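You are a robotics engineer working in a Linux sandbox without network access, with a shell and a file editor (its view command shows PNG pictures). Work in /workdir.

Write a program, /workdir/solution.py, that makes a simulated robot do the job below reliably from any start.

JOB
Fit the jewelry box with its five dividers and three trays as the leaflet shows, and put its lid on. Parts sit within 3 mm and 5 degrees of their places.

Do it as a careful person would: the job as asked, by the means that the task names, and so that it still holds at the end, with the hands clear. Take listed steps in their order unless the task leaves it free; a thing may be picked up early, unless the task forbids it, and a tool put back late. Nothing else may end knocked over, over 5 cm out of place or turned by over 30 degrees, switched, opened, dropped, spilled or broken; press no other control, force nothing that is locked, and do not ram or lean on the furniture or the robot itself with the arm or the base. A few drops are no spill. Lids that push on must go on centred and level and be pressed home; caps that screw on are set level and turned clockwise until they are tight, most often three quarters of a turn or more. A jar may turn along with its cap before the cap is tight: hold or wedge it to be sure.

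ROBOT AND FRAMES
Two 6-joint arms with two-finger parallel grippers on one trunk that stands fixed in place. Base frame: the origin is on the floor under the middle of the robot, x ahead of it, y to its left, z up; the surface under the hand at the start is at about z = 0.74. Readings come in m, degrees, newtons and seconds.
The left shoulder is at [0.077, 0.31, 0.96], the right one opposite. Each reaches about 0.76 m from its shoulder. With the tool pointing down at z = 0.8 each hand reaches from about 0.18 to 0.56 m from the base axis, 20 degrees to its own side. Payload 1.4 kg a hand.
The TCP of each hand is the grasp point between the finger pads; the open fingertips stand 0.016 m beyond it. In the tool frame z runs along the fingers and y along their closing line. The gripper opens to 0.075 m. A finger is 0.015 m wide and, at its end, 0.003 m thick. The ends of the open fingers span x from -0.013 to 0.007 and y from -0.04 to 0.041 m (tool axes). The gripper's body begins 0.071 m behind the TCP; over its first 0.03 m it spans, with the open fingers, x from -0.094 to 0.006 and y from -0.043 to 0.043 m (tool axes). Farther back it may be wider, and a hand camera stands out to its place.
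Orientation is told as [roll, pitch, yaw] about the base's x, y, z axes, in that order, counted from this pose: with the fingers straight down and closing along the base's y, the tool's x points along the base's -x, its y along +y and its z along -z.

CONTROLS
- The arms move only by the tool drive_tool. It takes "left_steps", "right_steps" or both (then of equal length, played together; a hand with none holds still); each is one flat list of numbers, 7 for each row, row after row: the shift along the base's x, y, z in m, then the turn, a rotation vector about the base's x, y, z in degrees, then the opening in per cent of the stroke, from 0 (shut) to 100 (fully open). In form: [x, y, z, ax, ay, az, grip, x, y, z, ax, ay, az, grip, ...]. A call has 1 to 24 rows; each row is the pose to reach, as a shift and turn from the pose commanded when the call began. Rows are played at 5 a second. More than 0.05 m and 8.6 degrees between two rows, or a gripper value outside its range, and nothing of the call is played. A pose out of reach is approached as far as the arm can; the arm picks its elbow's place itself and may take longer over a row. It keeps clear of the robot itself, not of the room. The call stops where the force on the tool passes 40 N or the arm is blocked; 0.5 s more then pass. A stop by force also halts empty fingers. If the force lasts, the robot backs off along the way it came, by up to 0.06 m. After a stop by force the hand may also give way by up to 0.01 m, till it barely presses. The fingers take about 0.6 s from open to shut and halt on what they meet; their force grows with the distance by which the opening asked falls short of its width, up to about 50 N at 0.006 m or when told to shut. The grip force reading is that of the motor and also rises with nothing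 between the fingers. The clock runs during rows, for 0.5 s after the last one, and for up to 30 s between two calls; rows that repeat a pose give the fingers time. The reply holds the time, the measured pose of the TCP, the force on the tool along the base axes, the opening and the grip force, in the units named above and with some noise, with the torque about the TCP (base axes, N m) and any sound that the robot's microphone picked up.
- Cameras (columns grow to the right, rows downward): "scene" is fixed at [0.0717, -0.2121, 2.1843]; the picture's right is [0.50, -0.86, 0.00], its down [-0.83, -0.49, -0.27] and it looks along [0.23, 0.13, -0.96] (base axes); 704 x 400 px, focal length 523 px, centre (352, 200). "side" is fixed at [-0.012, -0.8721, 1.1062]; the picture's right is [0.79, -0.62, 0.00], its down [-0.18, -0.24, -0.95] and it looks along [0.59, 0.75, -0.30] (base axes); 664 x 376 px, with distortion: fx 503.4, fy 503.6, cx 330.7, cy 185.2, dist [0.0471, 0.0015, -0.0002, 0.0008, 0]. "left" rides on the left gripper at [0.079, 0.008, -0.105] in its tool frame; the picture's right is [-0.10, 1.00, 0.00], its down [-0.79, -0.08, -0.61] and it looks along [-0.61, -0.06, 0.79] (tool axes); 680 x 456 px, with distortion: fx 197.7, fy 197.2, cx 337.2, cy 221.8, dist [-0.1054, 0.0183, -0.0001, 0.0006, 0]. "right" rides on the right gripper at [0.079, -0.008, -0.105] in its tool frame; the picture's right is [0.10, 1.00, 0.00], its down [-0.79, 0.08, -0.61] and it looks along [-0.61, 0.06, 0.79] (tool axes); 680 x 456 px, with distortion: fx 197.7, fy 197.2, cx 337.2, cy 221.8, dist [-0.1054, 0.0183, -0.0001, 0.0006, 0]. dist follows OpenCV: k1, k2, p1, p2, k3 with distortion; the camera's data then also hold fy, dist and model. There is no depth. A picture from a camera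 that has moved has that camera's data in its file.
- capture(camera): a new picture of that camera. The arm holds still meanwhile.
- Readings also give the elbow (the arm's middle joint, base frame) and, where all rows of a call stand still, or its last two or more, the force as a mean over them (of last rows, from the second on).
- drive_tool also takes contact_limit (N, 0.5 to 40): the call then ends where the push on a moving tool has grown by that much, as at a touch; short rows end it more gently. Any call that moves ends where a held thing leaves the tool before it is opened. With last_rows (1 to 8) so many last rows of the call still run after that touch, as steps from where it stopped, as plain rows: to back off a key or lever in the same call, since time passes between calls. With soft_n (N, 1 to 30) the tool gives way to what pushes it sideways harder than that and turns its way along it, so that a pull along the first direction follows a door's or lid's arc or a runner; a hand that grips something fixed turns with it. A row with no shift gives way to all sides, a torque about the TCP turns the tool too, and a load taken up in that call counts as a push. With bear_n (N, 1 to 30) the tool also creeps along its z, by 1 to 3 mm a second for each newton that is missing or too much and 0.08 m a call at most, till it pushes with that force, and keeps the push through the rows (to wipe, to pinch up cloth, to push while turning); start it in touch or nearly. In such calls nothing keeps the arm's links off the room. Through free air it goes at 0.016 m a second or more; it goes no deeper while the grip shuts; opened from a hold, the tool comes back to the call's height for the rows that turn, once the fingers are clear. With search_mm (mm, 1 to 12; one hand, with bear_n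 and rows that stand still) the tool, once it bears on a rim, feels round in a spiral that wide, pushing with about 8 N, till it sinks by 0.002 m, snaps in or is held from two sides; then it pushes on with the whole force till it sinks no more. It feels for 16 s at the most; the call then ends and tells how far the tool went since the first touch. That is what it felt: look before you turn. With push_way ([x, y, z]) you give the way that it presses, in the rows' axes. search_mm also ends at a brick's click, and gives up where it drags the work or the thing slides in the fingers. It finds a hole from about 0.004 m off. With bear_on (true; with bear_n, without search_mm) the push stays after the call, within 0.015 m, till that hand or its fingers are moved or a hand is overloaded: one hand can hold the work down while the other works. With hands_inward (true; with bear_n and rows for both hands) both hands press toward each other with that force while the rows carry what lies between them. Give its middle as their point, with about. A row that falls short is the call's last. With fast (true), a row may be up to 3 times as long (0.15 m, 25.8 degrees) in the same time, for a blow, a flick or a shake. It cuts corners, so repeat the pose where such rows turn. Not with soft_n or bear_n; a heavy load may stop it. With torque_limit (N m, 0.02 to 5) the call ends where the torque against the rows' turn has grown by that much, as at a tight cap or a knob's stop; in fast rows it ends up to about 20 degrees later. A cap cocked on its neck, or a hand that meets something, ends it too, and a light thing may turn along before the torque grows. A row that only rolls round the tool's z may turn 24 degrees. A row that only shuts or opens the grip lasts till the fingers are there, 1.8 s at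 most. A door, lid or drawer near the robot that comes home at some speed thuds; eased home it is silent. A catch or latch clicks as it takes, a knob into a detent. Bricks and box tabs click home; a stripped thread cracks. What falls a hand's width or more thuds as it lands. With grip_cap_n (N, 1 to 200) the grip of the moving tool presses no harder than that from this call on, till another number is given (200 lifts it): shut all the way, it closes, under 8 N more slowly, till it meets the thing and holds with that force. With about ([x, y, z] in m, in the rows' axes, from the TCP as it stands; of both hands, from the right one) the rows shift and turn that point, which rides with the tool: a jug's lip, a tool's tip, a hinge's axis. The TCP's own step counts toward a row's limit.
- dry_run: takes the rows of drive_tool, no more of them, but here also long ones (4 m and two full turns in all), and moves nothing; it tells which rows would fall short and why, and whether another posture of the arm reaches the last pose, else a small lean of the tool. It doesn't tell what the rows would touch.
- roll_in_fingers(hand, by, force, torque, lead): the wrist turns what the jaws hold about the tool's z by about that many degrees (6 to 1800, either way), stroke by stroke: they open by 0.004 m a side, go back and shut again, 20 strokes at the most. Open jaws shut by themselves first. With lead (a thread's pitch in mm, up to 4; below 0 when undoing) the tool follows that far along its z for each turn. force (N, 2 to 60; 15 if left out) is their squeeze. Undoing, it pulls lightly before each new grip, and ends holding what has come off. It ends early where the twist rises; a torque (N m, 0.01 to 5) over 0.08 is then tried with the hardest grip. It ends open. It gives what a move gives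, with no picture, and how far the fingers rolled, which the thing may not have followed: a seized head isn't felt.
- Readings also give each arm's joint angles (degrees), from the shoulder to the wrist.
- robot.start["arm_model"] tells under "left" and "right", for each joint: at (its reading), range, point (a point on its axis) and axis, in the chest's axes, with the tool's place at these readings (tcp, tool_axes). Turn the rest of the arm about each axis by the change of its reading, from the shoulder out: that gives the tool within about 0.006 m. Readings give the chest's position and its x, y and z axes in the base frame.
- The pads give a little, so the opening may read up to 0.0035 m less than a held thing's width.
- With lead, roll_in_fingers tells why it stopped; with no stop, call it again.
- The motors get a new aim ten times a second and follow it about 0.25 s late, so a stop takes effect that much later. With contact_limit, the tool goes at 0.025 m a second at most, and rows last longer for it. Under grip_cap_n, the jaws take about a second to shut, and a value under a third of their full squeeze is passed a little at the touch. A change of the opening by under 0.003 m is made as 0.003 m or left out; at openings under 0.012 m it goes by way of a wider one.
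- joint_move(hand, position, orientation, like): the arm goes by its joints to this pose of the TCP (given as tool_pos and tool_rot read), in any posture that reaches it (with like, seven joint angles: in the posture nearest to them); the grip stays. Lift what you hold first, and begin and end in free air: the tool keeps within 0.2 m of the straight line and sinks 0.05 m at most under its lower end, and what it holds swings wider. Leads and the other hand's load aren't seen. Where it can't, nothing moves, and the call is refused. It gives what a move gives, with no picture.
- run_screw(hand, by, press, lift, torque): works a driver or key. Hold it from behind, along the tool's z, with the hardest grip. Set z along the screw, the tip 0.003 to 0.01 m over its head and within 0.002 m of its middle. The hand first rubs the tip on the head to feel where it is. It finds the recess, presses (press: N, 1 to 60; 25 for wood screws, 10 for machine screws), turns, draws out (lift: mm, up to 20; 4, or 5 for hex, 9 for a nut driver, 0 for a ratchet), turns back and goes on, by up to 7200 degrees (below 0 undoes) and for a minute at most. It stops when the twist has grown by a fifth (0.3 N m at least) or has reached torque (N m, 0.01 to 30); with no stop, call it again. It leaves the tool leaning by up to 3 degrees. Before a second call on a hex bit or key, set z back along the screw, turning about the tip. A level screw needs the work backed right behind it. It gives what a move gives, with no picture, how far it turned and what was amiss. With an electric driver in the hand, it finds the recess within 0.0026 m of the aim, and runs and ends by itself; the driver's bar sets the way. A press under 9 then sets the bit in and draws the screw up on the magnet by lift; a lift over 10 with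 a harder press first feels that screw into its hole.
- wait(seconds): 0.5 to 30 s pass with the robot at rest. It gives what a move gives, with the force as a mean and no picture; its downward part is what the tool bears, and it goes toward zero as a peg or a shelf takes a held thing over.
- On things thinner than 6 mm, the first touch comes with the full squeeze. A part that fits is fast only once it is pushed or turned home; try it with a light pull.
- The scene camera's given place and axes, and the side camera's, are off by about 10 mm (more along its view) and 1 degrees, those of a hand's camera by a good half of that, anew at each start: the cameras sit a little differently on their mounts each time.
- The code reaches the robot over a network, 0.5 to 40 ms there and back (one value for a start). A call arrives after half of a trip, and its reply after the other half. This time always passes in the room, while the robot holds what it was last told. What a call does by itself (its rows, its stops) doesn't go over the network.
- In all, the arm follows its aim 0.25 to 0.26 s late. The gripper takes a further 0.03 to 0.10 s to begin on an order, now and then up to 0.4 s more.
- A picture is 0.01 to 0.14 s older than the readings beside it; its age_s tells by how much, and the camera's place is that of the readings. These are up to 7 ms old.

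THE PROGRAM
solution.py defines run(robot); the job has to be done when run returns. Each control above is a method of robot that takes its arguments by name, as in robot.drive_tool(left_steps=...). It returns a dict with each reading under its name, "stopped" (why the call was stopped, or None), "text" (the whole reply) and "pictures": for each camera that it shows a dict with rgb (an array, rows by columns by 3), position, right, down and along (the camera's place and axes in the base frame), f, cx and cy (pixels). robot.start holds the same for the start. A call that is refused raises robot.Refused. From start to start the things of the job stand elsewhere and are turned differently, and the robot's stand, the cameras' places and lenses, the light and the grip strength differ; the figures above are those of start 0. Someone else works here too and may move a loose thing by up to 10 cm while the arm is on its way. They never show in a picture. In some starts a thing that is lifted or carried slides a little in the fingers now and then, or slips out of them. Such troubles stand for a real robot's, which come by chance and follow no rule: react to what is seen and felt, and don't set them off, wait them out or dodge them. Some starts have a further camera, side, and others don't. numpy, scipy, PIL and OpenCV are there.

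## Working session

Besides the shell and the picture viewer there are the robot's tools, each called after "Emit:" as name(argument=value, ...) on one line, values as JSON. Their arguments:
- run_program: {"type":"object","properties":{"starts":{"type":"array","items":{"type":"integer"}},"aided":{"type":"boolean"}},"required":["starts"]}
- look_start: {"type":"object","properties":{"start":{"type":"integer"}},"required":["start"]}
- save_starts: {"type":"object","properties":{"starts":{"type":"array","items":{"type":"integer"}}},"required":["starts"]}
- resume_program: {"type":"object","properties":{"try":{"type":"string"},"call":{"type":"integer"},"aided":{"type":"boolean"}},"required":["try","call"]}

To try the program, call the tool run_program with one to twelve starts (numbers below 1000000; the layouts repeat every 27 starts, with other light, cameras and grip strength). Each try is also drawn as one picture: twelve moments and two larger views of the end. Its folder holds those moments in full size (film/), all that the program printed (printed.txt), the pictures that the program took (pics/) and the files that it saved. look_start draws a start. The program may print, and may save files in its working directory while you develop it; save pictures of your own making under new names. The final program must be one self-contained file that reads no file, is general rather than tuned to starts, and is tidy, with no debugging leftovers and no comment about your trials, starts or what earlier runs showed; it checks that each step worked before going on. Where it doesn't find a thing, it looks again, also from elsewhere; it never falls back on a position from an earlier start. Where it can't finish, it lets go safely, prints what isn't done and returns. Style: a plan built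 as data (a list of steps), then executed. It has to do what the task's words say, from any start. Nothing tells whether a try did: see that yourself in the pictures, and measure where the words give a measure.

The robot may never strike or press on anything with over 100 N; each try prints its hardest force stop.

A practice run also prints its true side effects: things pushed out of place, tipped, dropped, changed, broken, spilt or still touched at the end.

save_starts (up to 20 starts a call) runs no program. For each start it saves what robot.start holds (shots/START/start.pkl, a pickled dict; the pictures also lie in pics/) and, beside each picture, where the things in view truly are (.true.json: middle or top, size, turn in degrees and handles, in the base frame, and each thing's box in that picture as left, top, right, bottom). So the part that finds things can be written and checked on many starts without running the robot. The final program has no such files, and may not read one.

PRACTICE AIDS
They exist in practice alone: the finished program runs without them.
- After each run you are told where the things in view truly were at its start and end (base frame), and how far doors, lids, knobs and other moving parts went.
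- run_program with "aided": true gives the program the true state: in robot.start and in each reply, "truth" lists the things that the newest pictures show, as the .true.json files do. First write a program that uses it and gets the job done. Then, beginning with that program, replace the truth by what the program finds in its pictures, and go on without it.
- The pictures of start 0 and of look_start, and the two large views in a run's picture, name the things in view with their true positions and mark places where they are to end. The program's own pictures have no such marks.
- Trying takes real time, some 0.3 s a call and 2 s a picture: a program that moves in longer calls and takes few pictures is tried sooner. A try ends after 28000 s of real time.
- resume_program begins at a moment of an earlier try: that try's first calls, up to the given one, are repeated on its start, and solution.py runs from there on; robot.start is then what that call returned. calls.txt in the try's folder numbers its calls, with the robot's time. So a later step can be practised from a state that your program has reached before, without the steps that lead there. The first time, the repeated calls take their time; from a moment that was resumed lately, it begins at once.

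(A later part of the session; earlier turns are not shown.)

```bash
cd /workdir && cat src/f_things.py src/g_cell.py
```

```text
# ---------------------------------------------------------------- the things of the job

@dataclass(frozen=True)
class Kind:
    name: str
    shape: Shape
    stand: float    # height of its foot above the table at the start (mm)
    slack: tuple    # doubt of that height (mm) and of its tilt about x and y (degrees)
    grips: tuple = ()   # fingertip point x, y, z (mm), the tool's yaw, the width held (mm), reluctance
    pitch: float = 0    # the forward lean of the tool that suits it best
    ledges: tuple = ()  # heights over its place (mm) at which it can catch on the way in
    leeway: tuple = (5, 5, 3)   # how far off it may seem to sit along its axes (mm); grooves and walls hold it closer


TRAY_GRIPS = ((0, 0, 8, 0, 6, 0), *((0, y, 8, 0, 4, 3) for y in both(56)),
              *((x, y, 8, 90, 4, 3) for x in both(27) for y in both(28)))
BOX_GRIPS = tuple((x, y, z, 90 * (y == 0), 11, reluctance) for x, y in ((0, 64.5), (0, -64.5), (94.5, 0), (-94.5, 0))
                  for z, reluctance in ((42, 0), (56, 5)))
KINDS = {kind.name: kind for kind in (
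    Kind("box", box_shape(), 0, (0.5, 0.15, 0.15), BOX_GRIPS, 10),
    Kind("rack", rack_shape(), 0, (0.5, 0.15, 0.15)),
    Kind("board", Shape([BOARD]), 0, (0.5, 0.15, 0.15)),
    Kind("long", divider_shape(183, SHORT_GROOVES, (0, 13.1), (13.1, DIVIDER_HEIGHT)), 9, (0.5, 3, 0.3),
         ((0, 0, 9, 0, 6, 0),), 0, (54,)),
    Kind("short", divider_shape(123, LONG_GROOVES, (14.3, DIVIDER_HEIGHT), (0, 14.3)), 9, (0.5, 3, 0.3),
         ((0, 0, 12, 0, 6, 0),), 0, (54, 28, 14)),
    *(Kind(colour, tray_shape(colour), 5, (4, 4, 6), TRAY_GRIPS, 10, (26, 18), (2.4, 5, 3))
      for colour in TRAYS),
    Kind("lid", lid_shape(), 6, (4, 2.5, 3), ((0, 0, 16, 0, 14, 0), (0, 0, 16, 90, 60, 2)), 15, (5,), (3.5, 3.5, 3.6)),
)}
COUNTS = {"box": 1, "rack": 1, "board": 1, "long": 2, "short": 3, "red": 1, "green": 1, "blue": 1, "lid": 1}
EDGE_GRIPS = {"long": (56, 70, 82), "short": (52, 45)}
ROLLS = dict.fromkeys(DIVIDERS, (0, *(side * roll for roll in range(3, 25, 3) for side in (-1, 1))))


class Thing(Frame):
    """Its parent is None while it lies loose, a tool frame while held, and the box once it is put in."""

    def __init__(self, kind):
        super().__init__()
        self.kind, self.shape = kind, kind.shape
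        self.located = self.fallen = False
        self.place = None

    def top(self):
        return TABLE + 0.14 if self.fallen else apply(self.T, self.shape.corners)[:, 2].max()


@dataclass
class Grasp:
    arm: Arm
    tool: np.ndarray    # the tool's pose in the thing's frame once it is held
    width: float
    roll: float         # how far the tool leans sideways from that pose while it takes the thing
    cost: float

    def taking(self, T):
        tips = shift(z=10 * MM)
        return T @ self.tool @ tips @ turn("x", self.roll) @ inv(tips)

    def opening(self, extra):
        return min(self.width + extra * MM, STROKE)

    @property
    def by_edges(self):
        """Whether a divider is held from top edge to bottom edge."""
        return abs(self.tool[2, 1]) > 0.3


def grip_pose(x, y, z, yaw, pitch):
    z += 8 * abs(np.sin(pitch * DEG))
    return flat(x * MM, y * MM, z * MM, yaw) @ turn("y", -pitch) @ DOWN @ shift(3 * MM, 0, -16 * MM)


def holds(kind, T):
    """The ways to hold a kind of thing that rests at T: (tool pose in its frame, width, cost)."""
    frame, grips = np.eye(4), kind.grips
    if kind.name in DIVIDERS and T[2, 2] < np.hypot(*T[2, 1:3]) * np.cos(25 * DEG):
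        # One that has tipped over is taken across, near an end, so that the other hand can take its middle.
        frame = shift(z=DIVIDER_HEIGHT / 2 * MM) @ turn("x", np.arctan2(-T[2, 1], T[2, 2]) / DEG)
        _, width, depth = np.ptp(apply(inv(frame), kind.shape.corners), axis=0) / MM
        grips = [(side * x, 0, 2.2 - depth / 2, 0, width, 0) for x in EDGE_GRIPS[kind.name] for side in (-1, 1)]
    for (x, y, z, yaw, width, cost), flip, pitch in itertools.product(grips, (0, 180), range(0, 51, 5)):
        tool = frame @ grip_pose(x, y, z, yaw + flip, pitch)
        in_the_way = grips is not kind.grips and tool[0, 0] * x > 0
        yield tool, width * MM, cost + 4 * in_the_way + ((pitch - kind.pitch) / 15) ** 2


def footprint(shape, T, step=0.012):
    """Points round the foot of a shape's bounding box."""
    (x0, y0, _), (x1, y1, _) = shape.bounds
    corners = np.array([[x0, y0, 0], [x1, y0, 0], [x1, y1, 0], [x0, y1, 0], [x0, y0, 0]])
    sides = [np.linspace(a, b, int(np.linalg.norm(b - a) / step) + 2) for a, b in zip(corners, corners[1:])]
    return apply(T, np.concatenate(sides + [np.zeros((1, 3))]))


def gap(shape, T, points):
    """The least level distance of points from a shape's bounding box (negative inside)."""
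    return (abs(apply(inv(T), points)[:, :2]) - shape.bounds[1, :2]).max(1).min()


# ---------------------------------------------------------------- seeing and planning

FINGERTIPS = shift(z=10 * MM)
SLIDE = spread(2, 0.2, 2, 0.2, 2, 0.2)     # how a thing may slide between the pads, about the fingertips
HALF_TURNS = (np.eye(4), turn("z", 180))


def park_pose(hand):
    return flat(0.24, 0.5 * SIDE[hand], 0.97, 20 * SIDE[hand]) @ turn("y", -10) @ DOWN


def hover_height(kind):
    return (kind.ledges[0] + 25) * MM


class Cell:
    """The robot and what it knows of the table."""

    def __init__(self, robot):
        self.robot, self.belief = robot, Belief()
        self.arms = [Arm(robot, hand, self.belief) for hand in SIDE]
        self.things = [Thing(KINDS[name]) for name, count in COUNTS.items() for _ in range(count)]
        self.box, self.box_site = self.things[0], None
        self.rack, = self.of_kind("rack")
        self.failures, self.subject = 0, None   # of the present step, and the part that it is about
        self.scene = Frame(camera_pose(robot.start["pictures"]["scene"]))
        self.belief.reset(self.scene, spread(10, 10, 20, 1.2, 1.2, 1.2))

    def whims(self):
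        """Extra costs that make each new attempt at a step choose other grasps and viewpoints."""
        random = np.random.default_rng(self.failures)
        while True:
            yield max(self.failures - 1, 0) * random.random()

    def other(self, arm):
        return self.arms[arm is self.arms[0]]

    def free_arms(self):
        return [arm for arm in self.arms if arm.held is None]

    def holder(self, thing):
        return next((arm for arm in self.arms if arm.held is thing), None)

    def of_kind(self, *names):
        return [thing for thing in self.things if thing.kind.name in names]

    def loose(self, *names):
        return [thing for thing in self.of_kind(*names or KINDS) if thing.located and thing.parent is None]

    def bodies(self, but=None):
        return [(thing.shape, thing.T) for thing in self.things if thing.located and thing is not but]

    # -- close looks

    def picture(self, camera):
        return self.robot.capture(camera=camera)["pictures"][camera]

    def calibrate(self, arm):
        picture = self.robot.start["pictures"][arm.hand]
        told = inv(arm.reading(self.robot.start)) @ camera_pose(picture)
        for attempt in range(4):
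            arm.camera.local, agreement = camera_mount(picture, told, arm.width)
            arm.view = self.hand_view(arm, picture)
            arm.white = table_colour(arm.view)
            if agreement > 0.6:
                return
            self.travel(arm, flat(0.28, 0.25 * SIDE[arm.hand], 0.88, -20 * attempt * SIDE[arm.hand]) @ DOWN)
            picture = self.picture(arm.hand)
        raise Trouble(f"the {arm.hand} camera does not show its fingers")

    def hand_view(self, arm, picture):
        view = View(picture, arm.camera)
        view.cover(gripper_shape(arm.width, with_camera=False), inv(arm.camera.local))
        return view

    def shoot(self, *arms):
        """Take pictures with hands' cameras, after reading where the arms have crept to."""
        reply = self.robot.wait(seconds=0.5)
        for arm, picture in [(arm, self.picture(arm.hand)) for arm in arms]:
            arm.follow(arm.reading(reply))
            arm.view = self.hand_view(arm, picture)

    def edges(self, arm, thing, M=None):
        """The edges of a thing that a hand's camera should see, at the believed pose or at M in its frame."""
        other = self.other(arm)
        bodies = self.bodies() + [(gripper_shape(other.width), other.tool.T)]
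        return visible_edges(arm.view, arm.camera.T if M is None else thing.T @ inv(M), thing.shape, thing.T, bodies)

    def search(self, arm, thing):
        """The best fit of a thing in a hand's view within the doubt of its pose; None if too little would show."""
        expected, doubt = inv(arm.camera.T) @ thing.T, self.belief.doubt(thing, arm.camera)
        fits = []
        for around in (False, True, False, True):
            M = fits[-1].M if around else expected
            edges = self.edges(arm, thing, M)
            if len(edges.points) < 24:
                break
            fits.append(fit_edges(arm.view, edges, expected, doubt, M if around else None))
            if fits[-1].agreement > 0.75 and (around or np.linalg.norm(fits[-1].M[:3, 3] - M[:3, 3]) < 4 * MM):
                break
        return max(fits[1::2] or fits, key=Fit.merit, default=None)

    def unsettle(self, thing):
        """Allow for a thing having slid in the fingers, dropped into the box or been pushed along the table."""
        if self.holder(thing):
            self.belief.loosen(thing, 4 * SLIDE, thing.parent.T @ FINGERTIPS)
        else:
            self.belief.loosen(thing, spread(3, 3, 3, 2, 2, 2) if thing.parent else spread(8, 8, *thing.kind.slack, 6))

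    def match(self, arm, thing, confirm=False):
        """Learn a thing's pose from a hand's view. Gives the agreement: 0 if it is not there, None if too little shows.

        Where the fit is poor, the search is widened, unless the view is only to confirm a plainer one.
        """
        fit = self.search(arm, thing)
        if fit is None:
            return None
        if fit.agreement < 0.72 or fit.surprise > 20:
            if confirm:
                return None
            before = self.belief.P.copy()
            self.unsettle(thing)
            wider = self.search(arm, thing)
            if wider and wider.agreement > 0.65 and wider.merit() > fit.merit() + 0.12:
                fit = wider
            else:
                self.belief.P = before
        if fit.agreement < 0.58 or fit.surprise > 40:
            return 0
        self.belief.learn(thing, arm.camera, fit.M, fit.information * min(fit.agreement / 0.85, 1) ** 4)
        if thing.parent is None and thing.kind.name not in BOARDS:
            self.settle(thing)
        return fit.agreement

    def settle(self, thing):
        """Take in that a loose thing does not reach into the table or into a board."""
        points = apply(thing.T, thing.shape.points)
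        floor = np.full(len(points), TABLE)
        for board in self.loose(*BOARDS):
            floor[(abs(apply(inv(board.T), points)[:, :2]) < board.shape.hi[0, :2] - 0.012).all(1)] = TABLE + BOARD[2][1] * MM
        sunk, up = (floor - points[:, 2]).max(), np.r_[thing.T[2, :3], 0, 0, 0]
        if sunk > 1.5 * MM:
            self.belief.learn(thing, Frame(), shift(z=sunk - MM) @ thing.T, np.outer(up, up) / (1.5 * MM) ** 2)

    def look(self, arm, *things):
        """Take a picture with a hand's camera and fit the things in it, in their order."""
        self.shoot(arm)
        return {thing: self.match(arm, thing) for thing in things}

    def neighbours(self, thing, T):
        """The other loose things that a close look at the pose T shows as well."""
        return [other for other in self.loose() if other is not thing and other.kind.name != "board"
                and np.linalg.norm(other.T[:2, 3] - T[:2, 3]) < 0.16]

    # -- finding things

    def sight(self, view, thing, T):
        """Take in the match of a thing's pattern at the pose T."""
        kind = thing.kind
        height = T[2, 3] - TABLE - kind.stand * MM
        yaw = yaw_of(T) if not thing.located else yaw_of(thing.T) + (yaw_of(T) - yaw_of(thing.T) + 90) % 180 - 90
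        seen = flat(*T[:2, 3], TABLE + kind.stand * MM, yaw % 180 - 180 if kind.name in ("box", "rack") else yaw)
        miss = between(thing.T, seen)
        if not thing.located or np.linalg.norm(miss[:2]) > 10 * MM or abs(miss[5]) > 6 * DEG:
            self.belief.put(thing, seen, None, spread(100, 100, *kind.slack, 30))
        else:
            self.belief.loosen(thing, spread(3, 3, 0, 0, 0, 2))
        thing.located = True
        ends = np.array([[-0.06, 0, height], [0.06, 0, height]])
        target = view.pixels(apply(inv(view.camera.T) @ seen, ends))
        M = expected = inv(view.camera.T) @ thing.T
        sigma = (6 if kind.name in ("box", *BOARDS) else 2.5) * MM * view.focal[0] / M[2, 3]
        for _ in range(3):
            pixels, motion = view.motion(M, ends)
            M, information = adjust(M, expected, self.belief.doubt(thing, view.camera), motion.reshape(4, 6),
                                    (target - pixels).ravel(), np.full(4, sigma ** -2))
        self.belief.learn(thing, view.camera, M, information)

    def promise(self, thing, T):
        """What speaks for a match at T besides its looks: the thing was last there or near, or belongs there."""
        away = np.linalg.norm(T[:2, 3] - thing.T[:2, 3])
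        x, y = (inv(self.rack.T) @ T)[:2, 3] / MM
        racked = any(abs(x) < 20 and abs(y - slot) < 12 for slot in RACK_SLOTS.get(thing.kind.name, ()))
        return 0.2 * racked + 0.15 * (away < 0.015) + 0.1 * (away < 0.15)

    def explains(self, other, thing, T):
        """Whether a match of one thing's pattern at T is just a part of another thing."""
        names = thing.kind.name, other.kind.name
        alongside = set(names) <= set(DIVIDERS) and abs(other.T[:3, 0] @ T[:3, 0]) > 0.97
        boxed = other is self.box and not thing.fallen and thing.kind.name not in BOARDS
        return (alongside or boxed or names == ("board", "rack")) and gap(other.shape, other.T, T[None, :3, 3]) < 8 * MM

    def matches(self, thing, found, sought=()):
        """Those of the matches of its pattern that may be a thing, likeliest first."""
        known = [other for other in self.things if other.located and other not in sought]
        rated = [(score + self.promise(thing, T), T) for score, T in found
                 if not any(self.explains(other, thing, T) for other in known)]
        enough = 0.3 if thing.fallen else ENOUGH.get(thing.kind.name, 0.55)
        return [T for score, T in sorted(rated, key=lambda pair: -pair[0]) if score > enough]

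    def scan(self, view, white, things):
        """Find loose things by their patterns; gives those that were not found."""
        missing = list(things)
        for name, group in itertools.groupby(things, lambda thing: thing.kind.name):
            found = spot(view, white, PATTERNS[name])
            for thing in group:
                for T in self.matches(thing, found, missing)[:1]:
                    self.sight(view, thing, T)
                    missing.remove(thing)
        return missing

    def survey(self):
        """Find all loose things from above, and with the hands' cameras those that do not show there."""
        for arm in self.arms:
            self.park(arm)
        view = View(self.picture("scene"), self.scene)
        white, fallen = table_colour(view), [thing for thing in self.things if thing.fallen]
        hidden = fallen + [self.box] * any(thing.kind.name == "lid" for thing in fallen)
        missing = self.scan(view, white, [thing for thing in self.things if thing.parent is None and thing not in hidden])
        for (x, y), arm in itertools.product(((0.36, 0.3), (0.36, 0.05), (0.3, 0.48)), self.free_arms()):
            if any(thing.kind.name not in BOARDS for thing in missing):
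                self.travel(arm, flat(x, y * SIDE[arm.hand], 0.98, 0) @ turn("y", -10) @ DOWN)
                self.look(arm, *(thing for thing in self.loose("box", "rack", "lid") if thing not in missing))
                missing = self.scan(arm.view, arm.white, missing)
                self.park(arm)
        for thing in missing:
            thing.located = thing.located and thing.kind.name in ("box", *BOARDS)
        for thing in fallen:
            if not self.seek(thing, view, white):
                arm = self.peer(thing, thing.T)
                if arm:
                    self.seek(thing, arm.view, arm.white)

    def seek(self, thing, view, white):
        """Examine the likeliest matches of a fallen thing in a view till it is found."""
        eye, found = view.camera.T[:3, 3], spot(view, white, PATTERNS[thing.kind.name])
        return any(self.examine(thing, T, eye) for T in self.matches(thing, found)[:3])

    def peer(self, thing, T):
        """Take a close picture of the place T where a thing is sought; gives the arm that did, or None."""
        for arm in sorted(self.free_arms(), key=lambda arm: -SIDE[arm.hand] * T[1, 3]):
            if self.overlook(arm, T):
                self.look(arm, *dict.fromkeys([self.box] + self.neighbours(thing, T)))
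                return arm
        return None

    def lies(self, thing, T, eye):
        """Poses in which a thing may rest on the table or on other things, and show from an eye as its match at T."""
        rolls = range(-120, 121, 30) if thing.kind.name in DIVIDERS else range(-36, 37, 12)
        for roll, pitch in itertools.product(rolls, range(-36, 37, 12)):
            S = T @ turn("y", pitch) @ turn("x", roll) @ pose(-thing.shape.bounds.mean(0))
            sights = apply(S, thing.shape.points) - eye
            reach = [(TABLE - eye[2]) / sights[:, 2]] + [shape.cast(B, eye, sights)[0] for shape, B in self.bodies()]
            yield pose((np.min(reach) - 1) * (T[:3, 3] - eye)) @ S

    def examine(self, thing, T, eye):
        """Find out from close by whether a match at T is a fallen thing, and how it lies."""
        fell, lies, arm = thing.T, list(self.lies(thing, T, eye)), self.peer(thing, T)
        thing.located, fits, rolls = True, [], thing.kind.name in DIVIDERS
        for S in lies if arm else ():
            self.belief.put(thing, S, None, spread(6, 6, 6, 10 if rolls else 4.5, 4.5, 4))
            fits.append(self.search(arm, thing))
        best = max(filter(None, fits), key=Fit.merit, default=None)
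        if best and best.agreement > 0.62:
            S = arm.camera.T @ best.M
            roll = np.arctan2(S[2, 1], S[2, 2]) / DEG
            if rolls and abs(roll) < 20:    # it cannot rest at so small a lean
                S = S @ shift(z=0.02) @ turn("x", -roll) @ shift(z=-0.02)
            self.belief.put(thing, S, None, spread(4, 4, 4, 2, 2, 2))
            thing.fallen = not self.match(arm, thing)
        if thing.fallen:
            thing.located, thing.local = False, fell
        return thing.located

    # -- ways through the air

    def clear_height(self):
        """How high hands and what they hold travel."""
        tops = [thing.top() for thing in self.things if (thing.located or thing.fallen) and not self.holder(thing)]
        return max(tops + [TABLE + BOX_RIM * MM]) + 0.023

    def clearance(self, arm, aims):
        other = self.other(arm)
        balls = other.balls(other.tool.T)
        return min(ball_gap(arm_balls(arm.hand, P), balls) for P in aims)

    def travel(self, arm, T):
        """Go to T over everything; the other arm makes way."""
        if arm.margin(T) < -15:
            raise Trouble(f"the {arm.hand} arm does not reach so far")
        self.rise(arm)
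        aims = arm.sweep(T, self.clear_height())
        if self.clearance(arm, aims) < ARMS_APART - 0.005:
            self.park(self.other(arm))
        arm.play(aims)

    def overlook(self, arm, T):
        """Point a hand at a place from well above it, from another side after each failure; False if it is too far."""
        out = arm.outward(T)
        bearing = np.arctan2(out[1], out[0]) / DEG + (0, 0, 35, -35)[self.failures % 4]
        for pitch in range(0, 56, 5):
            P = flat(*T[:2, 3], TABLE + 0.03, bearing) @ turn("y", -pitch) @ DOWN
            P = P @ shift(z=0.15 / P[2, 2])
            if arm.margin(P) > 3:
                self.travel(arm, P)
                return True
        return False

    def rise(self, arm, way=UP):
        """Raise the hand and what it holds to the clear height, drawing it in where the reach asks for that."""
        up = self.clear_height() - arm.lowest(arm.tool.T)
        if up > 8 * MM:
            lift = way / way[2] * up
            options = [lift - arm.outward(arm.tool.T) * back for back in np.arange(0, 0.12, 0.005)]
            lift = next((option for option in options if arm.margin(pose(option) @ arm.tool.T) > 2), lift)
            arm.draw(lift - UP * arm.lag()[2], 0.02)

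    def park(self, arm):
        if np.linalg.norm(arm.tool.T[:3, 3] - park_pose(arm.hand)[:3, 3]) > 0.05:
            self.rise(arm)
            arm.play(arm.sweep(park_pose(arm.hand), self.clear_height()))

    # -- grasps

    def room(self, T, width, but):
        """The least distance of a gripper at T from the table and from all things but one."""
        points = apply(T, gripper_points(round(width, 3)))
        gaps = [-shape.depth(apply(inv(S), points)).max() for shape, S in self.bodies(but)
                if np.linalg.norm(S[:2, 3] - T[:2, 3]) < 0.35]
        return min(gaps + [points[:, 2].min() - TABLE])

    def strain(self, arm, poses):
        """The cost of working at poses near the end of an arm's reach."""
        margin = arm.margin(*poses)
        return np.inf if margin < 2 else max(0, 9 - margin) ** 2 / 12

    def grasps(self, thing, T):
        """The grasps that reach a thing at the pose T, cheapest first."""
        found = []
        choices = itertools.product(self.free_arms(), holds(thing.kind, T))
        for (arm, (tool, width, cost)), whim in zip(choices, self.whims()):
            options, cost = [], cost + 2 * whim
            for roll in ROLLS.get(thing.kind.name, (0, -4, 4, -8, 8)):
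                grasp = Grasp(arm, tool, width, roll, cost + (roll / 6) ** 2)
                P = grasp.taking(T)
                grasp.cost += self.strain(arm, [P, P @ shift(z=-0.06)])
                options.append(grasp)
                if grasp.cost <= cost:
                    break
            found.append(min(options, key=lambda option: option.cost))
        return sorted((grasp for grasp in found if grasp.cost < np.inf), key=lambda grasp: grasp.cost)

    def can_take(self, thing, T, grasp):
        """Whether there is room for a grasp; less will do once a step has failed several times."""
        least = (1.5 - 1.5 * max(self.failures - 2, 0)) * MM
        return all(self.room(grasp.taking(T) @ shift(z=-back), grasp.opening(16), thing) > least for back in (0, 0.03))

    def any_grasp(self, thing):
        return next((grasp for grasp in self.grasps(thing, thing.T) if self.can_take(thing, thing.T, grasp)), None)

    def putting(self, arm, P, rise):
        """The cost of coming down by `rise` to the tool pose P, with some reach to spare."""
        return self.strain(arm, [P, pose(rise * UP + 0.012 * arm.outward(P)) @ P])

    def transfer(self, thing, T, goal):
        """The best grasp by which a thing at T can be put into the box at a goal, or None."""
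        best = None
        for grasp in self.grasps(thing, T):
            for P in (goal @ half @ grasp.tool for half in HALF_TURNS):
                cost = grasp.cost + self.putting(grasp.arm, P, hover_height(thing.kind))
                if (cost < (best.cost if best else np.inf) and self.can_take(thing, T, grasp)
                        and self.room(P, grasp.opening(8), thing) > 0):
                    best = replace(grasp, cost=cost)
        return best

    def way_round(self, arm, place):
        """A place in the box, turned so that the arm can put what it holds there; None if it cannot."""
        thing, options = arm.held, []
        for turned in (place @ half for half in HALF_TURNS):
            P = self.box.T @ turned @ inv(thing.local)
            margin = arm.margin(P, shift(z=hover_height(thing.kind)) @ P)
            if margin > 1.5 and self.room(P, arm.grasp.opening(8), thing) > -3 * MM:
                options.append((margin, turned))
        return max(options, key=lambda option: option[0], default=(0, None))[1]
```

```bash
cd /workdir && cat src/h_work.py
```

```text
# ---------------------------------------------------------------- the work

NUDGES = ((0, 0), (0, 0), (0, 0), (0, 0.8), (0, -0.8), (1, 0), (-1, 0), (0, 0))     # where to try at the rim (mm)


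class Worker(Cell):

    def find_all(self):
        for arm in self.arms:
            self.calibrate(arm)
        self.survey()
        self.inspect_box()

    def inspect_box(self):
        """A close look at the box, which also tells how far the scene camera is off."""
        if not self.box.located:
            raise Trouble("the box was not found")
        for arm in self.arms:
            if self.overlook(arm, self.box.T):
                self.regard(arm, self.box)

    # -- taking and letting go

    def regard(self, arm, thing):
        """Look at a thing till it keeps still; it has to be near where it is believed to be."""
        for _ in range(4):
            before = (inv(arm.camera.T) @ thing.T)[:3, 3]
            if not self.look(arm, thing, *self.neighbours(thing, thing.T))[thing]:
                break
            if np.linalg.norm((inv(arm.camera.T) @ thing.T)[:3, 3] - before) < 15 * MM:
                return
        raise Trouble(f"the {thing.kind.name} is not where it was")

    def approach(self, thing, grasp):
        arm, T = grasp.arm, grasp.taking(thing.T)
        arm.opening = grasp.opening(30)
        back = 0.09 if self.holder(thing) else (arm.lowest(T) - self.clear_height()) / T[2, 2]
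        self.travel(arm, T @ shift(z=-back))
        self.regard(arm, thing)

    def grip(self, thing, choose):
        """Close a hand on a thing, by the grasp that `choose` gives for its latest pose."""
        grasp = None
        for _ in range(4):
            last, grasp = grasp, choose()
            if grasp is None:
                raise Trouble(f"no grasp reaches the {thing.kind.name}")
            if last and last.arm is grasp.arm and last.tool[:3, 1] @ grasp.tool[:3, 1] > 0.9:
                break
            self.approach(thing, grasp)
        arm = grasp.arm
        arm.opening = grasp.opening(18)
        arm.glide(grasp.taking(thing.T) @ shift(z=-0.032), 0.012)
        self.regard(arm, thing)
        T = grasp.taking(thing.T) @ shift(z=2 * MM * grasp.by_edges)
        arm.lower(T, T[:3, 2], 4 * MM, limit=4)
        self.regard(arm, thing)
        miss = as_step(inv(grasp.taking(thing.T)) @ arm.tool.T)
        if np.linalg.norm(miss[:3]) > 5 * MM:
            raise Trouble(f"the fingers did not get round the {thing.kind.name}")
        arm.set_opening(0)
        if not -3.6 * MM < arm.width - grasp.width < 4 * MM:
            arm.set_opening(grasp.opening(18))
            raise Trouble(f"the fingers missed the {thing.kind.name}")
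        return grasp

    def take(self, thing, choose):
        """Grip a thing, which then rides with the hand; gives the arm."""
        grasp = self.grip(thing, choose)
        arm, tips, wanted = grasp.arm, grasp.arm.tool.T @ FINGERTIPS, grasp.tool @ FINGERTIPS
        off = as_step(inv(tips) @ thing.T @ wanted) * [1, 0, 1, 0, 1, 0]    # the pads set the rest straight
        self.belief.put(thing, tips @ as_pose(off) @ inv(wanted), arm.tool, np.zeros(6))
        self.belief.loosen(thing, spread(1, 1, 1, 8 if grasp.by_edges else 1.5, 1, 1.5), tips)
        arm.held, arm.grasp, thing.place = thing, grasp, None
        return arm

    def pick(self, thing, choose):
        arm = self.take(thing, choose)
        back = UP if gap(self.box.shape, self.box.T, footprint(thing.shape, thing.T)) < 0 else -arm.tool.T[:3, 2]
        arm.draw(0.018 * (UP + back) / (1 + back[2]), 0.005)
        self.rise(arm, back)
        self.check_hold(arm)

    def meeting(self, giver):
        """Where a hand best holds a divider upright in the air, and the grasp by which the other takes it there."""
        thing, taker, options = giver.held, self.other(giver), []
        places = itertools.product((0.34, 0.4, 0.46), (0.1, 0.15, 0.2), range(0, 360, 15), (-20, 0, 20))
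        for (x, y, yaw, roll), whim in zip(places, self.whims()):
            T = flat(x, y * SIDE[taker.hand], 0.91, yaw) @ turn("x", roll)
            P = T @ inv(thing.local)
            cost = self.strain(giver, [P, P @ shift(z=-0.07)]) + whim
            for grasp in self.grasps(thing, T)[:8] if cost < np.inf else ():
                apart = ball_gap(giver.balls(P)[:-2], taker.balls(grasp.taking(T))[:-2])
                options.append((cost + grasp.cost + max(0.046 - apart, 0) / (2 * MM), P, grasp))
        if not options:
            raise Trouble(f"the hands cannot meet to pass the {thing.kind.name}")
        return min(options, key=lambda option: option[0])[1:]

    def hand_over(self, giver):
        """Pass a divider that is held by its edges to the other hand, which takes it upright."""
        thing, taker = giver.held, self.other(giver)
        P, grasp = self.meeting(giver)
        self.park(taker)
        self.travel(giver, P)
        self.belief.loosen(giver.error, spread(4, 4, 4, 2, 2, 2))
        self.check_hold(giver)
        try:
            self.take(thing, lambda: grasp)
        except Trouble:
            taker.draw(-0.08 * taker.tool.T[:3, 2], 0.008)
            self.park(taker)
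            raise
        giver.held = None
        giver.set_opening(giver.grasp.opening(22))
        giver.draw(-0.07 * giver.tool.T[:3, 2], 0.007)
        self.park(giver)
        self.check_hold(taker)

    def check_hold(self, arm):
        thing = arm.held
        self.belief.loosen(thing, SLIDE, arm.tool.T @ FINGERTIPS)
        if self.look(arm, thing)[thing] == 0:
            raise Trouble(f"the {thing.kind.name} does not show in the fingers")

    def let_go(self, arm, parent):
        thing = arm.held
        self.belief.put(thing, thing.T, parent, spread(0.8, 0.8, 1.2, 1.5, 0.8, 0.7))
        arm.held, arm.opening = None, arm.grasp.opening(9)
        arm.play([shift(z=np.clip(arm.push(-UP) - 1.5, 0, 6) * 0.6 * MM) @ arm.aim] * 3)
        arm.draw(0.025 * UP, 0.007)
        self.rise(arm)

    # -- the box

    def awkwardness(self, B):
        """How hard it is to reach all places in the box when it stands at B."""
        left, right = self.arms
        total = 0
        for arm, name, x, y in ((left, "long", 0, 20.5), (left, "short", 45, 0), (right, "red", -60, 0), (right, "lid", 0, 0)):
            kind = KINDS[name]
            goal = B @ flat(x * MM, y * MM, (BOX_RIM - kind.ledges[0]) * MM, 90 * (name == "short"))
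            total += min(((pitch - kind.pitch) / 15) ** 2
                         + self.putting(arm, goal @ half @ grip_pose(*kind.grips[0][:4], pitch), hover_height(kind))
                         for pitch in (5, 15, 25, 35) for half in HALF_TURNS)
        return min(total, 1000)

    def crowding(self, start, end):
        """How much the box would crowd other things on its way and at its end: the cost and the worst of them."""
        way, costs = between(start, end), []
        for thing in self.loose():
            if thing is not self.box and np.linalg.norm(thing.T[:2, 3] - end[:2, 3]) < 0.42:
                points = footprint(thing.shape, thing.T)
                gaps = [gap(self.box.shape, moved(start, way * t), points) for t in np.linspace(0, 1, 6)]
                wanted = 8 * MM if thing.kind.name in BOARDS else 20 * MM
                short = max(0, min(gaps[0], 8 * MM) - min(gaps)) + max(0, wanted - gaps[-1]) / 2
                costs.append(((short / (5 * MM)) ** 2, thing))
        return sum(cost for cost, _ in costs), max(costs, key=lambda pair: pair[0], default=(0, None))[1]

    def best_site(self):
        """Where the box is best worked on, and what has to make room for it first."""
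        now = self.box.T
        sites = [now] + [flat(x, y, now[2, 3], yaw) for x in np.arange(0.32, 0.47, 0.02)
                         for y in np.arange(-0.03, 0.13, 0.025) for yaw in (-102, -90, -78)]
        options = []
        for B in sites:
            cost = self.awkwardness(B) + (B is not now) * (1 + 8 * np.linalg.norm(B[:2, 3] - now[:2, 3]))
            if cost < min((option[0] for option in options), default=np.inf):
                crowding, worst = self.crowding(now, B)
                options.append((cost + crowding, B, None))
                if worst and worst.kind.name in (*TRAYS, "lid"):
                    worst.located = False
                    options.append((cost + 6 + self.crowding(now, B)[0], B, worst))
                    worst.located = True
        return min(options, key=lambda option: option[0])[1:]

    def bring_box(self):
        """Slide the box to where both arms can work in it."""
        box = self.box
        for _ in range(4):
            site, obstacle = self.best_site()
            if obstacle:
                self.set_aside(obstacle, keep_clear=[moved(box.T, between(box.T, site) * t) for t in (0.5, 1)])
            elif np.allclose(site, box.T):
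                break
            else:
                self.slide_box(site)
        self.box_site = box.T

    def slide_box(self, site):
        box = self.box

        def choose():
            found = [(grasp.cost + self.strain(grasp.arm, [grasp.taking(site), shift(z=0.04) @ grasp.taking(site)]), grasp)
                     for grasp in self.grasps(box, box.T) if abs(grasp.roll) < 5]
            found = sorted((pair for pair in found if pair[0] < np.inf), key=lambda pair: pair[0])
            return next((grasp for _, grasp in found if self.can_take(box, box.T, grasp)), None)
        grasp = self.grip(box, choose)
        arm, start, hold = grasp.arm, box.T, inv(box.T) @ grasp.arm.tool.T
        aims = [arm.as_read(B @ hold) for B in line(start, site, 0.008)]
        if self.clearance(arm, aims) < ARMS_APART:
            self.park(self.other(arm))
        try:
            arm.play(aims)
        finally:
            box.local = moved(start, between(start, arm.tool.T @ inv(hold)) * [1, 1, 0, 0, 0, 1])
            self.belief.loosen(box, spread(6, 6, 0.3, 0.1, 0.1, 5))
            arm.glide(arm.tool.T)
            arm.set_opening(grasp.opening(20))
        self.rise(arm)
        self.regard(arm, box)

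    # -- moving a thing out of the way or into reach

    def resting_places(self, thing, keep_clear):
        """Free level poses for a thing on the table or on a board, nearest first."""
        found = []
        obstacles = [(other.shape, other.T, 0.012 if other is self.rack else 0.035) for other in self.loose()
                     if other is not thing and other.kind.name != "board"]
        obstacles += [(self.box.shape, B, 0.035) for B in keep_clear]
        for x, y, yaw in itertools.product(np.arange(0.26, 0.56, 0.04), np.arange(-0.48, 0.49, 0.04), range(0, 180, 45)):
            T = flat(x, y, TABLE, yaw)
            points = footprint(thing.shape, T, 0.025)
            if points[:, 0].min() < 0.2 or abs(points[:, 1]).max() > 0.54:
                continue
            if any(gap(shape, S, points) < least for shape, S, least in obstacles):
                continue
            for board in self.loose("board"):
                if gap(board.shape, board.T, points) < 0.012:
                    within = (abs(apply(inv(board.T), points)[:, :2]) < board.shape.hi[0, :2] - 0.01).all()
                    T = shift(z=board.shape.hi[0, 2]) @ T if within else None
            if T is not None:
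                found.append(T)
        return sorted(found, key=lambda T: np.linalg.norm(T[:2, 3] - thing.T[:2, 3]))

    def rest_for(self, arm, keep_clear, goal):
        """Where an arm can put down what it holds so that it can be taken well afterwards."""
        thing = arm.held
        for T, half in itertools.product(self.resting_places(thing, keep_clear), HALF_TURNS):
            P = T @ half @ inv(thing.local)
            if self.putting(arm, P, 0.08) < 1 and self.room(P, arm.grasp.opening(30), thing) > 0:
                arm.held = None
                after = next(iter(self.grasps(thing, T)), None) if goal is None else self.transfer(thing, T, goal)
                arm.held = thing
                if after and after.cost < 4:
                    return T @ half
        raise Trouble(f"there is no room to put the {thing.kind.name} down")

    def set_aside(self, thing, keep_clear=(), goal=None):
        if not self.holder(thing):
            self.subject = thing
            self.pick(thing, lambda: self.any_grasp(thing))
        arm = self.holder(thing)
        T = self.rest_for(arm, keep_clear, goal)
        self.travel(arm, shift(z=self.clear_height() - T[2, 3]) @ T @ inv(thing.local))
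        self.check_hold(arm)
        arm.glide(shift(z=0.02) @ T @ inv(thing.local))
        arm.lower(shift(z=-0.012) @ T @ inv(thing.local), step=2 * MM)
        self.let_go(arm, None)
        self.belief.put(thing, flat(*thing.T[:2, 3], T[2, 3], yaw_of(thing.T)), None, spread(5, 5, 2, 2, 2, 4))
        self.regard(arm, thing)

    # -- putting a part into the box

    def post(self, watcher, thing, T, poses, elsewhere=False):
        """Set a free hand where it best sees the box and a part at T, while the other hand passes through poses."""
        view, arm, box = watcher.view, self.other(watcher), self.box
        outline = apply(box.T, np.r_[box.shape.corners, footprint(box.shape, shift(z=BOX_RIM * MM), 0.07)[:-1]])
        points = np.r_[outline, apply(T, thing.shape.points[::len(thing.shape.points) // 20])]
        busy = np.concatenate([arm.balls(P) for P in poses]
                              + [arm_balls(arm.hand, P) for P in arm.sweep(poses[0], self.clear_height())[::2]])
        holder, whims = gripper_shape(arm.width), self.whims()

        def worth(P):
            C = P @ watcher.camera.local
            rays, local = points - C[:3, 3], apply(inv(C), points)
            shown = view.shows(view.pixels(local)) & (unit(local)[:, 2] > 0.5)
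            clear = shown & (holder.cast(poses[-1], C[:3, 3], rays)[0] > 1)
            broadside = np.linalg.norm(np.cross(unit(rays), T[:3, 0]), axis=1)
            sharpness = (clear * broadside / np.linalg.norm(rays, axis=1)).sum()
            return shown[:len(outline)].mean() ** 2 * sharpness * (1 - 0.15 * next(whims))

        def is_open(P):
            if elsewhere and np.linalg.norm(between(watcher.tool.T, P)[:3]) < 0.1:
                return False
            balls = watcher.balls(P)
            return (watcher.margin(P) > 4 and balls[:, 0].max() < 0.58 and ball_gap(balls, busy) > ARMS_APART + 0.008
                    and gap(box.shape, box.T, P[None, :3, 3]) > 0.02
                    and self.clearance(watcher, watcher.sweep(P, self.clear_height())) > ARMS_APART)

        options, floor = [(1.25 * worth(watcher.tool.T), watcher.tool.T)], self.clear_height()
        for bearing, distance, skew, pitch in itertools.product(
                range(60, 161, 20), np.arange(0.18, 0.4, 0.04), range(-50, 51, 25), (0, 25)):
            eye = flat(*box.T[:2, 3], TABLE + 0.2, SIDE[watcher.hand] * bearing) @ shift(x=distance)
            P = eye @ turn("z", 180 + skew) @ turn("y", -pitch) @ DOWN @ pose(-watcher.camera.local[:3, 3])
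            P = shift(z=max(0, floor - watcher.lowest(P))) @ P
            options.append((worth(P), P))
        best = next((P for _, P in sorted(options, key=lambda option: -option[0]) if is_open(P)), None)
        if best is not None and best is not options[0][1]:
            watcher.opening = 0.012
            self.travel(watcher, best)

    def watch(self, thing):
        """Look at the box and at a part on its way into it with both hands; the plainest sights count first."""
        self.shoot(*self.arms)
        seen = {self.box: [], thing: []}
        sizes = {(arm, sight): self.edges(arm, sight).plainness.sum() for arm in self.arms for sight in seen}
        for arm, sight in sorted(sizes, key=lambda pair: (pair[0].held is not pair[1], -sizes[pair])):
            if sight is self.box and thing.kind.name == "lid" and gap(thing.shape, thing.T, arm.tool.T[None, :3, 3]) < 0:
                continue
            minor = sight is thing and any(seen[sight]) and sizes[arm, sight] < 0.5 * sizes[self.other(arm), sight]
            seen[sight].append(self.match(arm, sight, confirm=minor))
        if not any(seen[self.box]):
            raise Trouble("the box does not show where it should")
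        if 0 in seen[thing] and not any(seen[thing]):
            raise Trouble(f"the {thing.kind.name} does not show where it should")

    def over(self, arm, place, height, aside=0):
        """The tool pose that holds a part some mm over a place in the box and some mm aside along the box."""
        return self.box.T @ shift(aside * MM, 0, height * MM) @ place @ inv(arm.held.local)

    def misfit(self, thing, place):
        """How far a part is from a place: along its x and y, and with the highest corner of its foot (mm)."""
        S = inv(self.box.T @ place) @ thing.T
        return np.r_[abs(S[:2, 3]), apply(S, thing.shape.corners[::2])[:, 2].max()] / MM

    def after_touch(self, arm, place):
        """Look at a held part that may have touched the box; gives its misfit."""
        self.belief.loosen(arm.held, SLIDE / 3, arm.tool.T @ FINGERTIPS)
        self.belief.loosen(self.box, spread(0.7, 0.7, 0, 0, 0, 0.3))
        self.watch(arm.held)
        return self.misfit(arm.held, place)

    def enter(self, arm, place, aside):
        """Bring the held part past the box's rim."""
        thing, rim = arm.held, arm.held.kind.ledges[0]
        for attempt, nudge in enumerate(NUDGES):
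            nudged = place @ shift(*np.multiply(nudge, MM))
            arm.glide(self.over(arm, nudged, rim + 17, aside), 0.003)
            for height in (9, 4):
                arm.lower(self.over(arm, nudged, rim + height, aside))
                self.watch(thing)
            if thing.kind.name == "lid" and attempt % 2:
                self.tuck(arm, place)
            arm.lower(self.over(arm, nudged, rim - 5.5, aside), limit=2.5, patience=4)
            if self.after_touch(arm, place)[2] < max(rim - 2.5, thing.kind.leeway[2]):
                return
            arm.draw(25 * MM * UP, 0.008)
        raise Trouble(f"the {thing.kind.name} does not pass the rim")

    def tuck(self, arm, place):
        """Dip a corner of the lid into the box, slide it into the box's corner and lay the lid level there."""
        corner = shift(*arm.held.shape.hi[0, :2])
        tip = corner @ turn("y", 2.5) @ turn("x", -3.5) @ inv(corner)
        inside, against, level = (self.over(arm, place @ shift(off * MM, off * MM) @ lean, 0)
                                  for off, lean in ((-4, tip), (8, tip), (6, np.eye(4))))
        arm.glide(shift(z=0.012) @ inside, 0.002)
        arm.lower(inside, limit=1.5)
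        arm.carry(inside, against, 0.002)
        arm.carry(against, shift(z=-1.5 * MM) @ level, 0.001)
        self.belief.loosen(self.box, spread(4, 4, 0, 0, 0, 2))

    def sink(self, arm, place, aside):
        """Bring the held part from the rim down onto its place."""
        kind = arm.held.kind
        for attempt in range(8):
            for ledge in kind.ledges[1:]:
                arm.lower(self.over(arm, place, ledge + 6, aside), step=4 * MM, limit=5)
                arm.lower(self.over(arm, place, ledge - 3, aside), limit=3.5, patience=3)
            arm.lower(self.over(arm, place, 8), step=4 * MM, limit=5)
            arm.lower(self.over(arm, place, -4), limit=4)
            along, _, height = self.after_touch(arm, place)
            down = height < kind.leeway[2] - 0.8 * (kind.name != "lid")
            if down and (along < kind.leeway[0] - 0.8 or attempt > 2):
                return
            if down or attempt % 2:
                arm.draw(7 * MM * UP, 0.004)
            if not down:
                arm.wiggle(2 * MM)
        raise Trouble(f"the {kind.name} does not go down")

    def seat(self, arm, place, drift):
        """Lower the held part into its place; `drift` tells how far off it keeps along the box at each ledge."""
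        thing, watcher = arm.held, self.other(arm)
        hover, bottom, rim = (self.over(arm, place, height) for height in (
            hover_height(thing.kind) / MM, 0, thing.kind.ledges[0]))
        for elsewhere in (False, True):
            self.post(watcher, thing, rim @ thing.local, [hover, bottom, rim], elsewhere)
            agreement = self.look(watcher, self.box)[self.box]
            if agreement is None or agreement > 0.75:
                break
        self.travel(arm, self.over(arm, place, hover_height(thing.kind) / MM))
        self.belief.loosen(thing, SLIDE, arm.tool.T @ FINGERTIPS)
        self.watch(thing)
        self.enter(arm, place, drift[0])
        self.sink(arm, place, drift[1])
        self.let_go(arm, self.box)
        if thing.kind.name == "lid":    # from one side, a lid that rides on the rim can look seated
            self.post(arm, thing, thing.T, [watcher.tool.T])
            self.belief.loosen(thing, spread(3, 3, 2, 1.5, 1.5, 1))
        self.watch(thing)

    def is_home(self, thing, place):
        turned = abs(yaw_of(inv(self.box.T @ place) @ thing.T))
        return turned < 4.5 and (self.misfit(thing, place) < thing.kind.leeway).all()

    def put_in(self, name, x, y, yaw, drift=(0, 0)):
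        """Put a part of a kind at its place in the box (mm and degrees in the box's frame)."""
        place = flat(x * MM, y * MM, (BOX_RIM - KINDS[name].ledges[0]) * MM, yaw)
        thing = self.subject = min((part for part in self.of_kind(name) if part.place is None), key=lambda part: (
            not part.located, part.parent is None, np.linalg.norm(part.T[:2, 3])))
        if not thing.located:
            raise Trouble(f"no {name} was found")
        for _ in range(7):
            arm = self.holder(thing)
            if arm is None:
                self.pick(thing, lambda: self.transfer(thing, thing.T, self.box.T @ place) or self.any_grasp(thing))
            elif arm.grasp.by_edges:
                self.hand_over(arm)
            elif self.way_round(arm, place) is None:
                self.set_aside(thing, goal=self.box.T @ place)
            else:
                break
        else:
            raise Trouble(f"no hold brings the {name} to its place")
        place = self.way_round(arm, place)
        self.seat(arm, place, drift)
        if not self.is_home(thing, place):
            raise Trouble(f"the {name} does not sit in its place")
        thing.place = place

    # -- after trouble

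    def lose(self, thing):
        """Forget how a part lies; it is sought as a fallen one."""
        self.belief.put(thing, thing.T, None, spread(50, 50, 50, 30, 30, 30))
        thing.located, thing.fallen = False, True

    def recover(self):
        """Get the hands clear, find everything anew and bring the box back if it has been moved."""
        for arm in self.arms:
            if arm.held and arm.width < max(arm.grasp.width - 3.6 * MM, 0.6 * MM):
                self.lose(arm.held)
                arm.held = None
            if arm.held is None and arm.opening == 0:
                arm.set_opening(min(arm.width + 0.012, STROKE))
            self.rise(arm)
        if self.failures > 1 and self.subject and not self.holder(self.subject):
            self.lose(self.subject)
        self.survey()
        if self.box_site is not None and self.awkwardness(self.box.T) > self.awkwardness(self.box_site) + 4:
            self.bring_box()

    def put_down(self, arm):
        """Put a held part on a free place, or failing that on whatever lies below."""
        try:
            self.set_aside(arm.held)
        except Trouble:
            if arm.held:
                arm.lower(shift(z=TABLE - 0.01 - arm.lowest(arm.tool.T)) @ arm.tool.T, step=4 * MM)
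                self.let_go(arm, None)

    def finish(self):
        for arm in self.arms:
            if arm.held:
                self.put_down(arm)
            self.park(arm)


# ---------------------------------------------------------------- the plan

PLAN = [
    ("find the things", Worker.find_all, ()),
    ("slide the box within reach of both arms", Worker.bring_box, ()),
    ("fit the far long divider", Worker.put_in, ("long", 0, 20.5, 0)),
    ("fit the near long divider", Worker.put_in, ("long", 0, -20.5, 0)),
    ("fit the right short divider", Worker.put_in, ("short", 45, 0, 90)),
    ("fit the middle short divider", Worker.put_in, ("short", 0, 0, 90)),
    ("fit the left short divider", Worker.put_in, ("short", -45, 0, 90)),
    ("put the red tray on the left", Worker.put_in, ("red", -59.5, 0, 0, (3, 0))),
    ("put the green tray in the middle", Worker.put_in, ("green", -0.3, 0, 0, (3, 2))),
    ("put the blue tray on the right", Worker.put_in, ("blue", 59.4, 0, 0, (-1.5, 0.3))),
    ("put the lid on", Worker.put_in, ("lid", 0, 0, 0)),
]
ATTEMPTS = 8


def attempt(worker, title, action, arguments):
    """Try a step till it works; after each failure the robot takes stock first."""
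    worker.subject = None
    for failures in range(ATTEMPTS):
        worker.failures = failures
        try:
            if failures:
                worker.recover()
            action(worker, *arguments)
            return True
        except (Trouble, worker.robot.Refused) as trouble:
            print(f"{title}: {trouble}")
    return False


def run(robot):
    worker, left = Worker(robot), list(PLAN)
    while left and attempt(worker, *left[0]):
        left.pop(0)
    attempt(worker, "clear the hands", Worker.finish, ())
    print("not done: " + "; ".join(step[0] for step in left) if left else "done")
```

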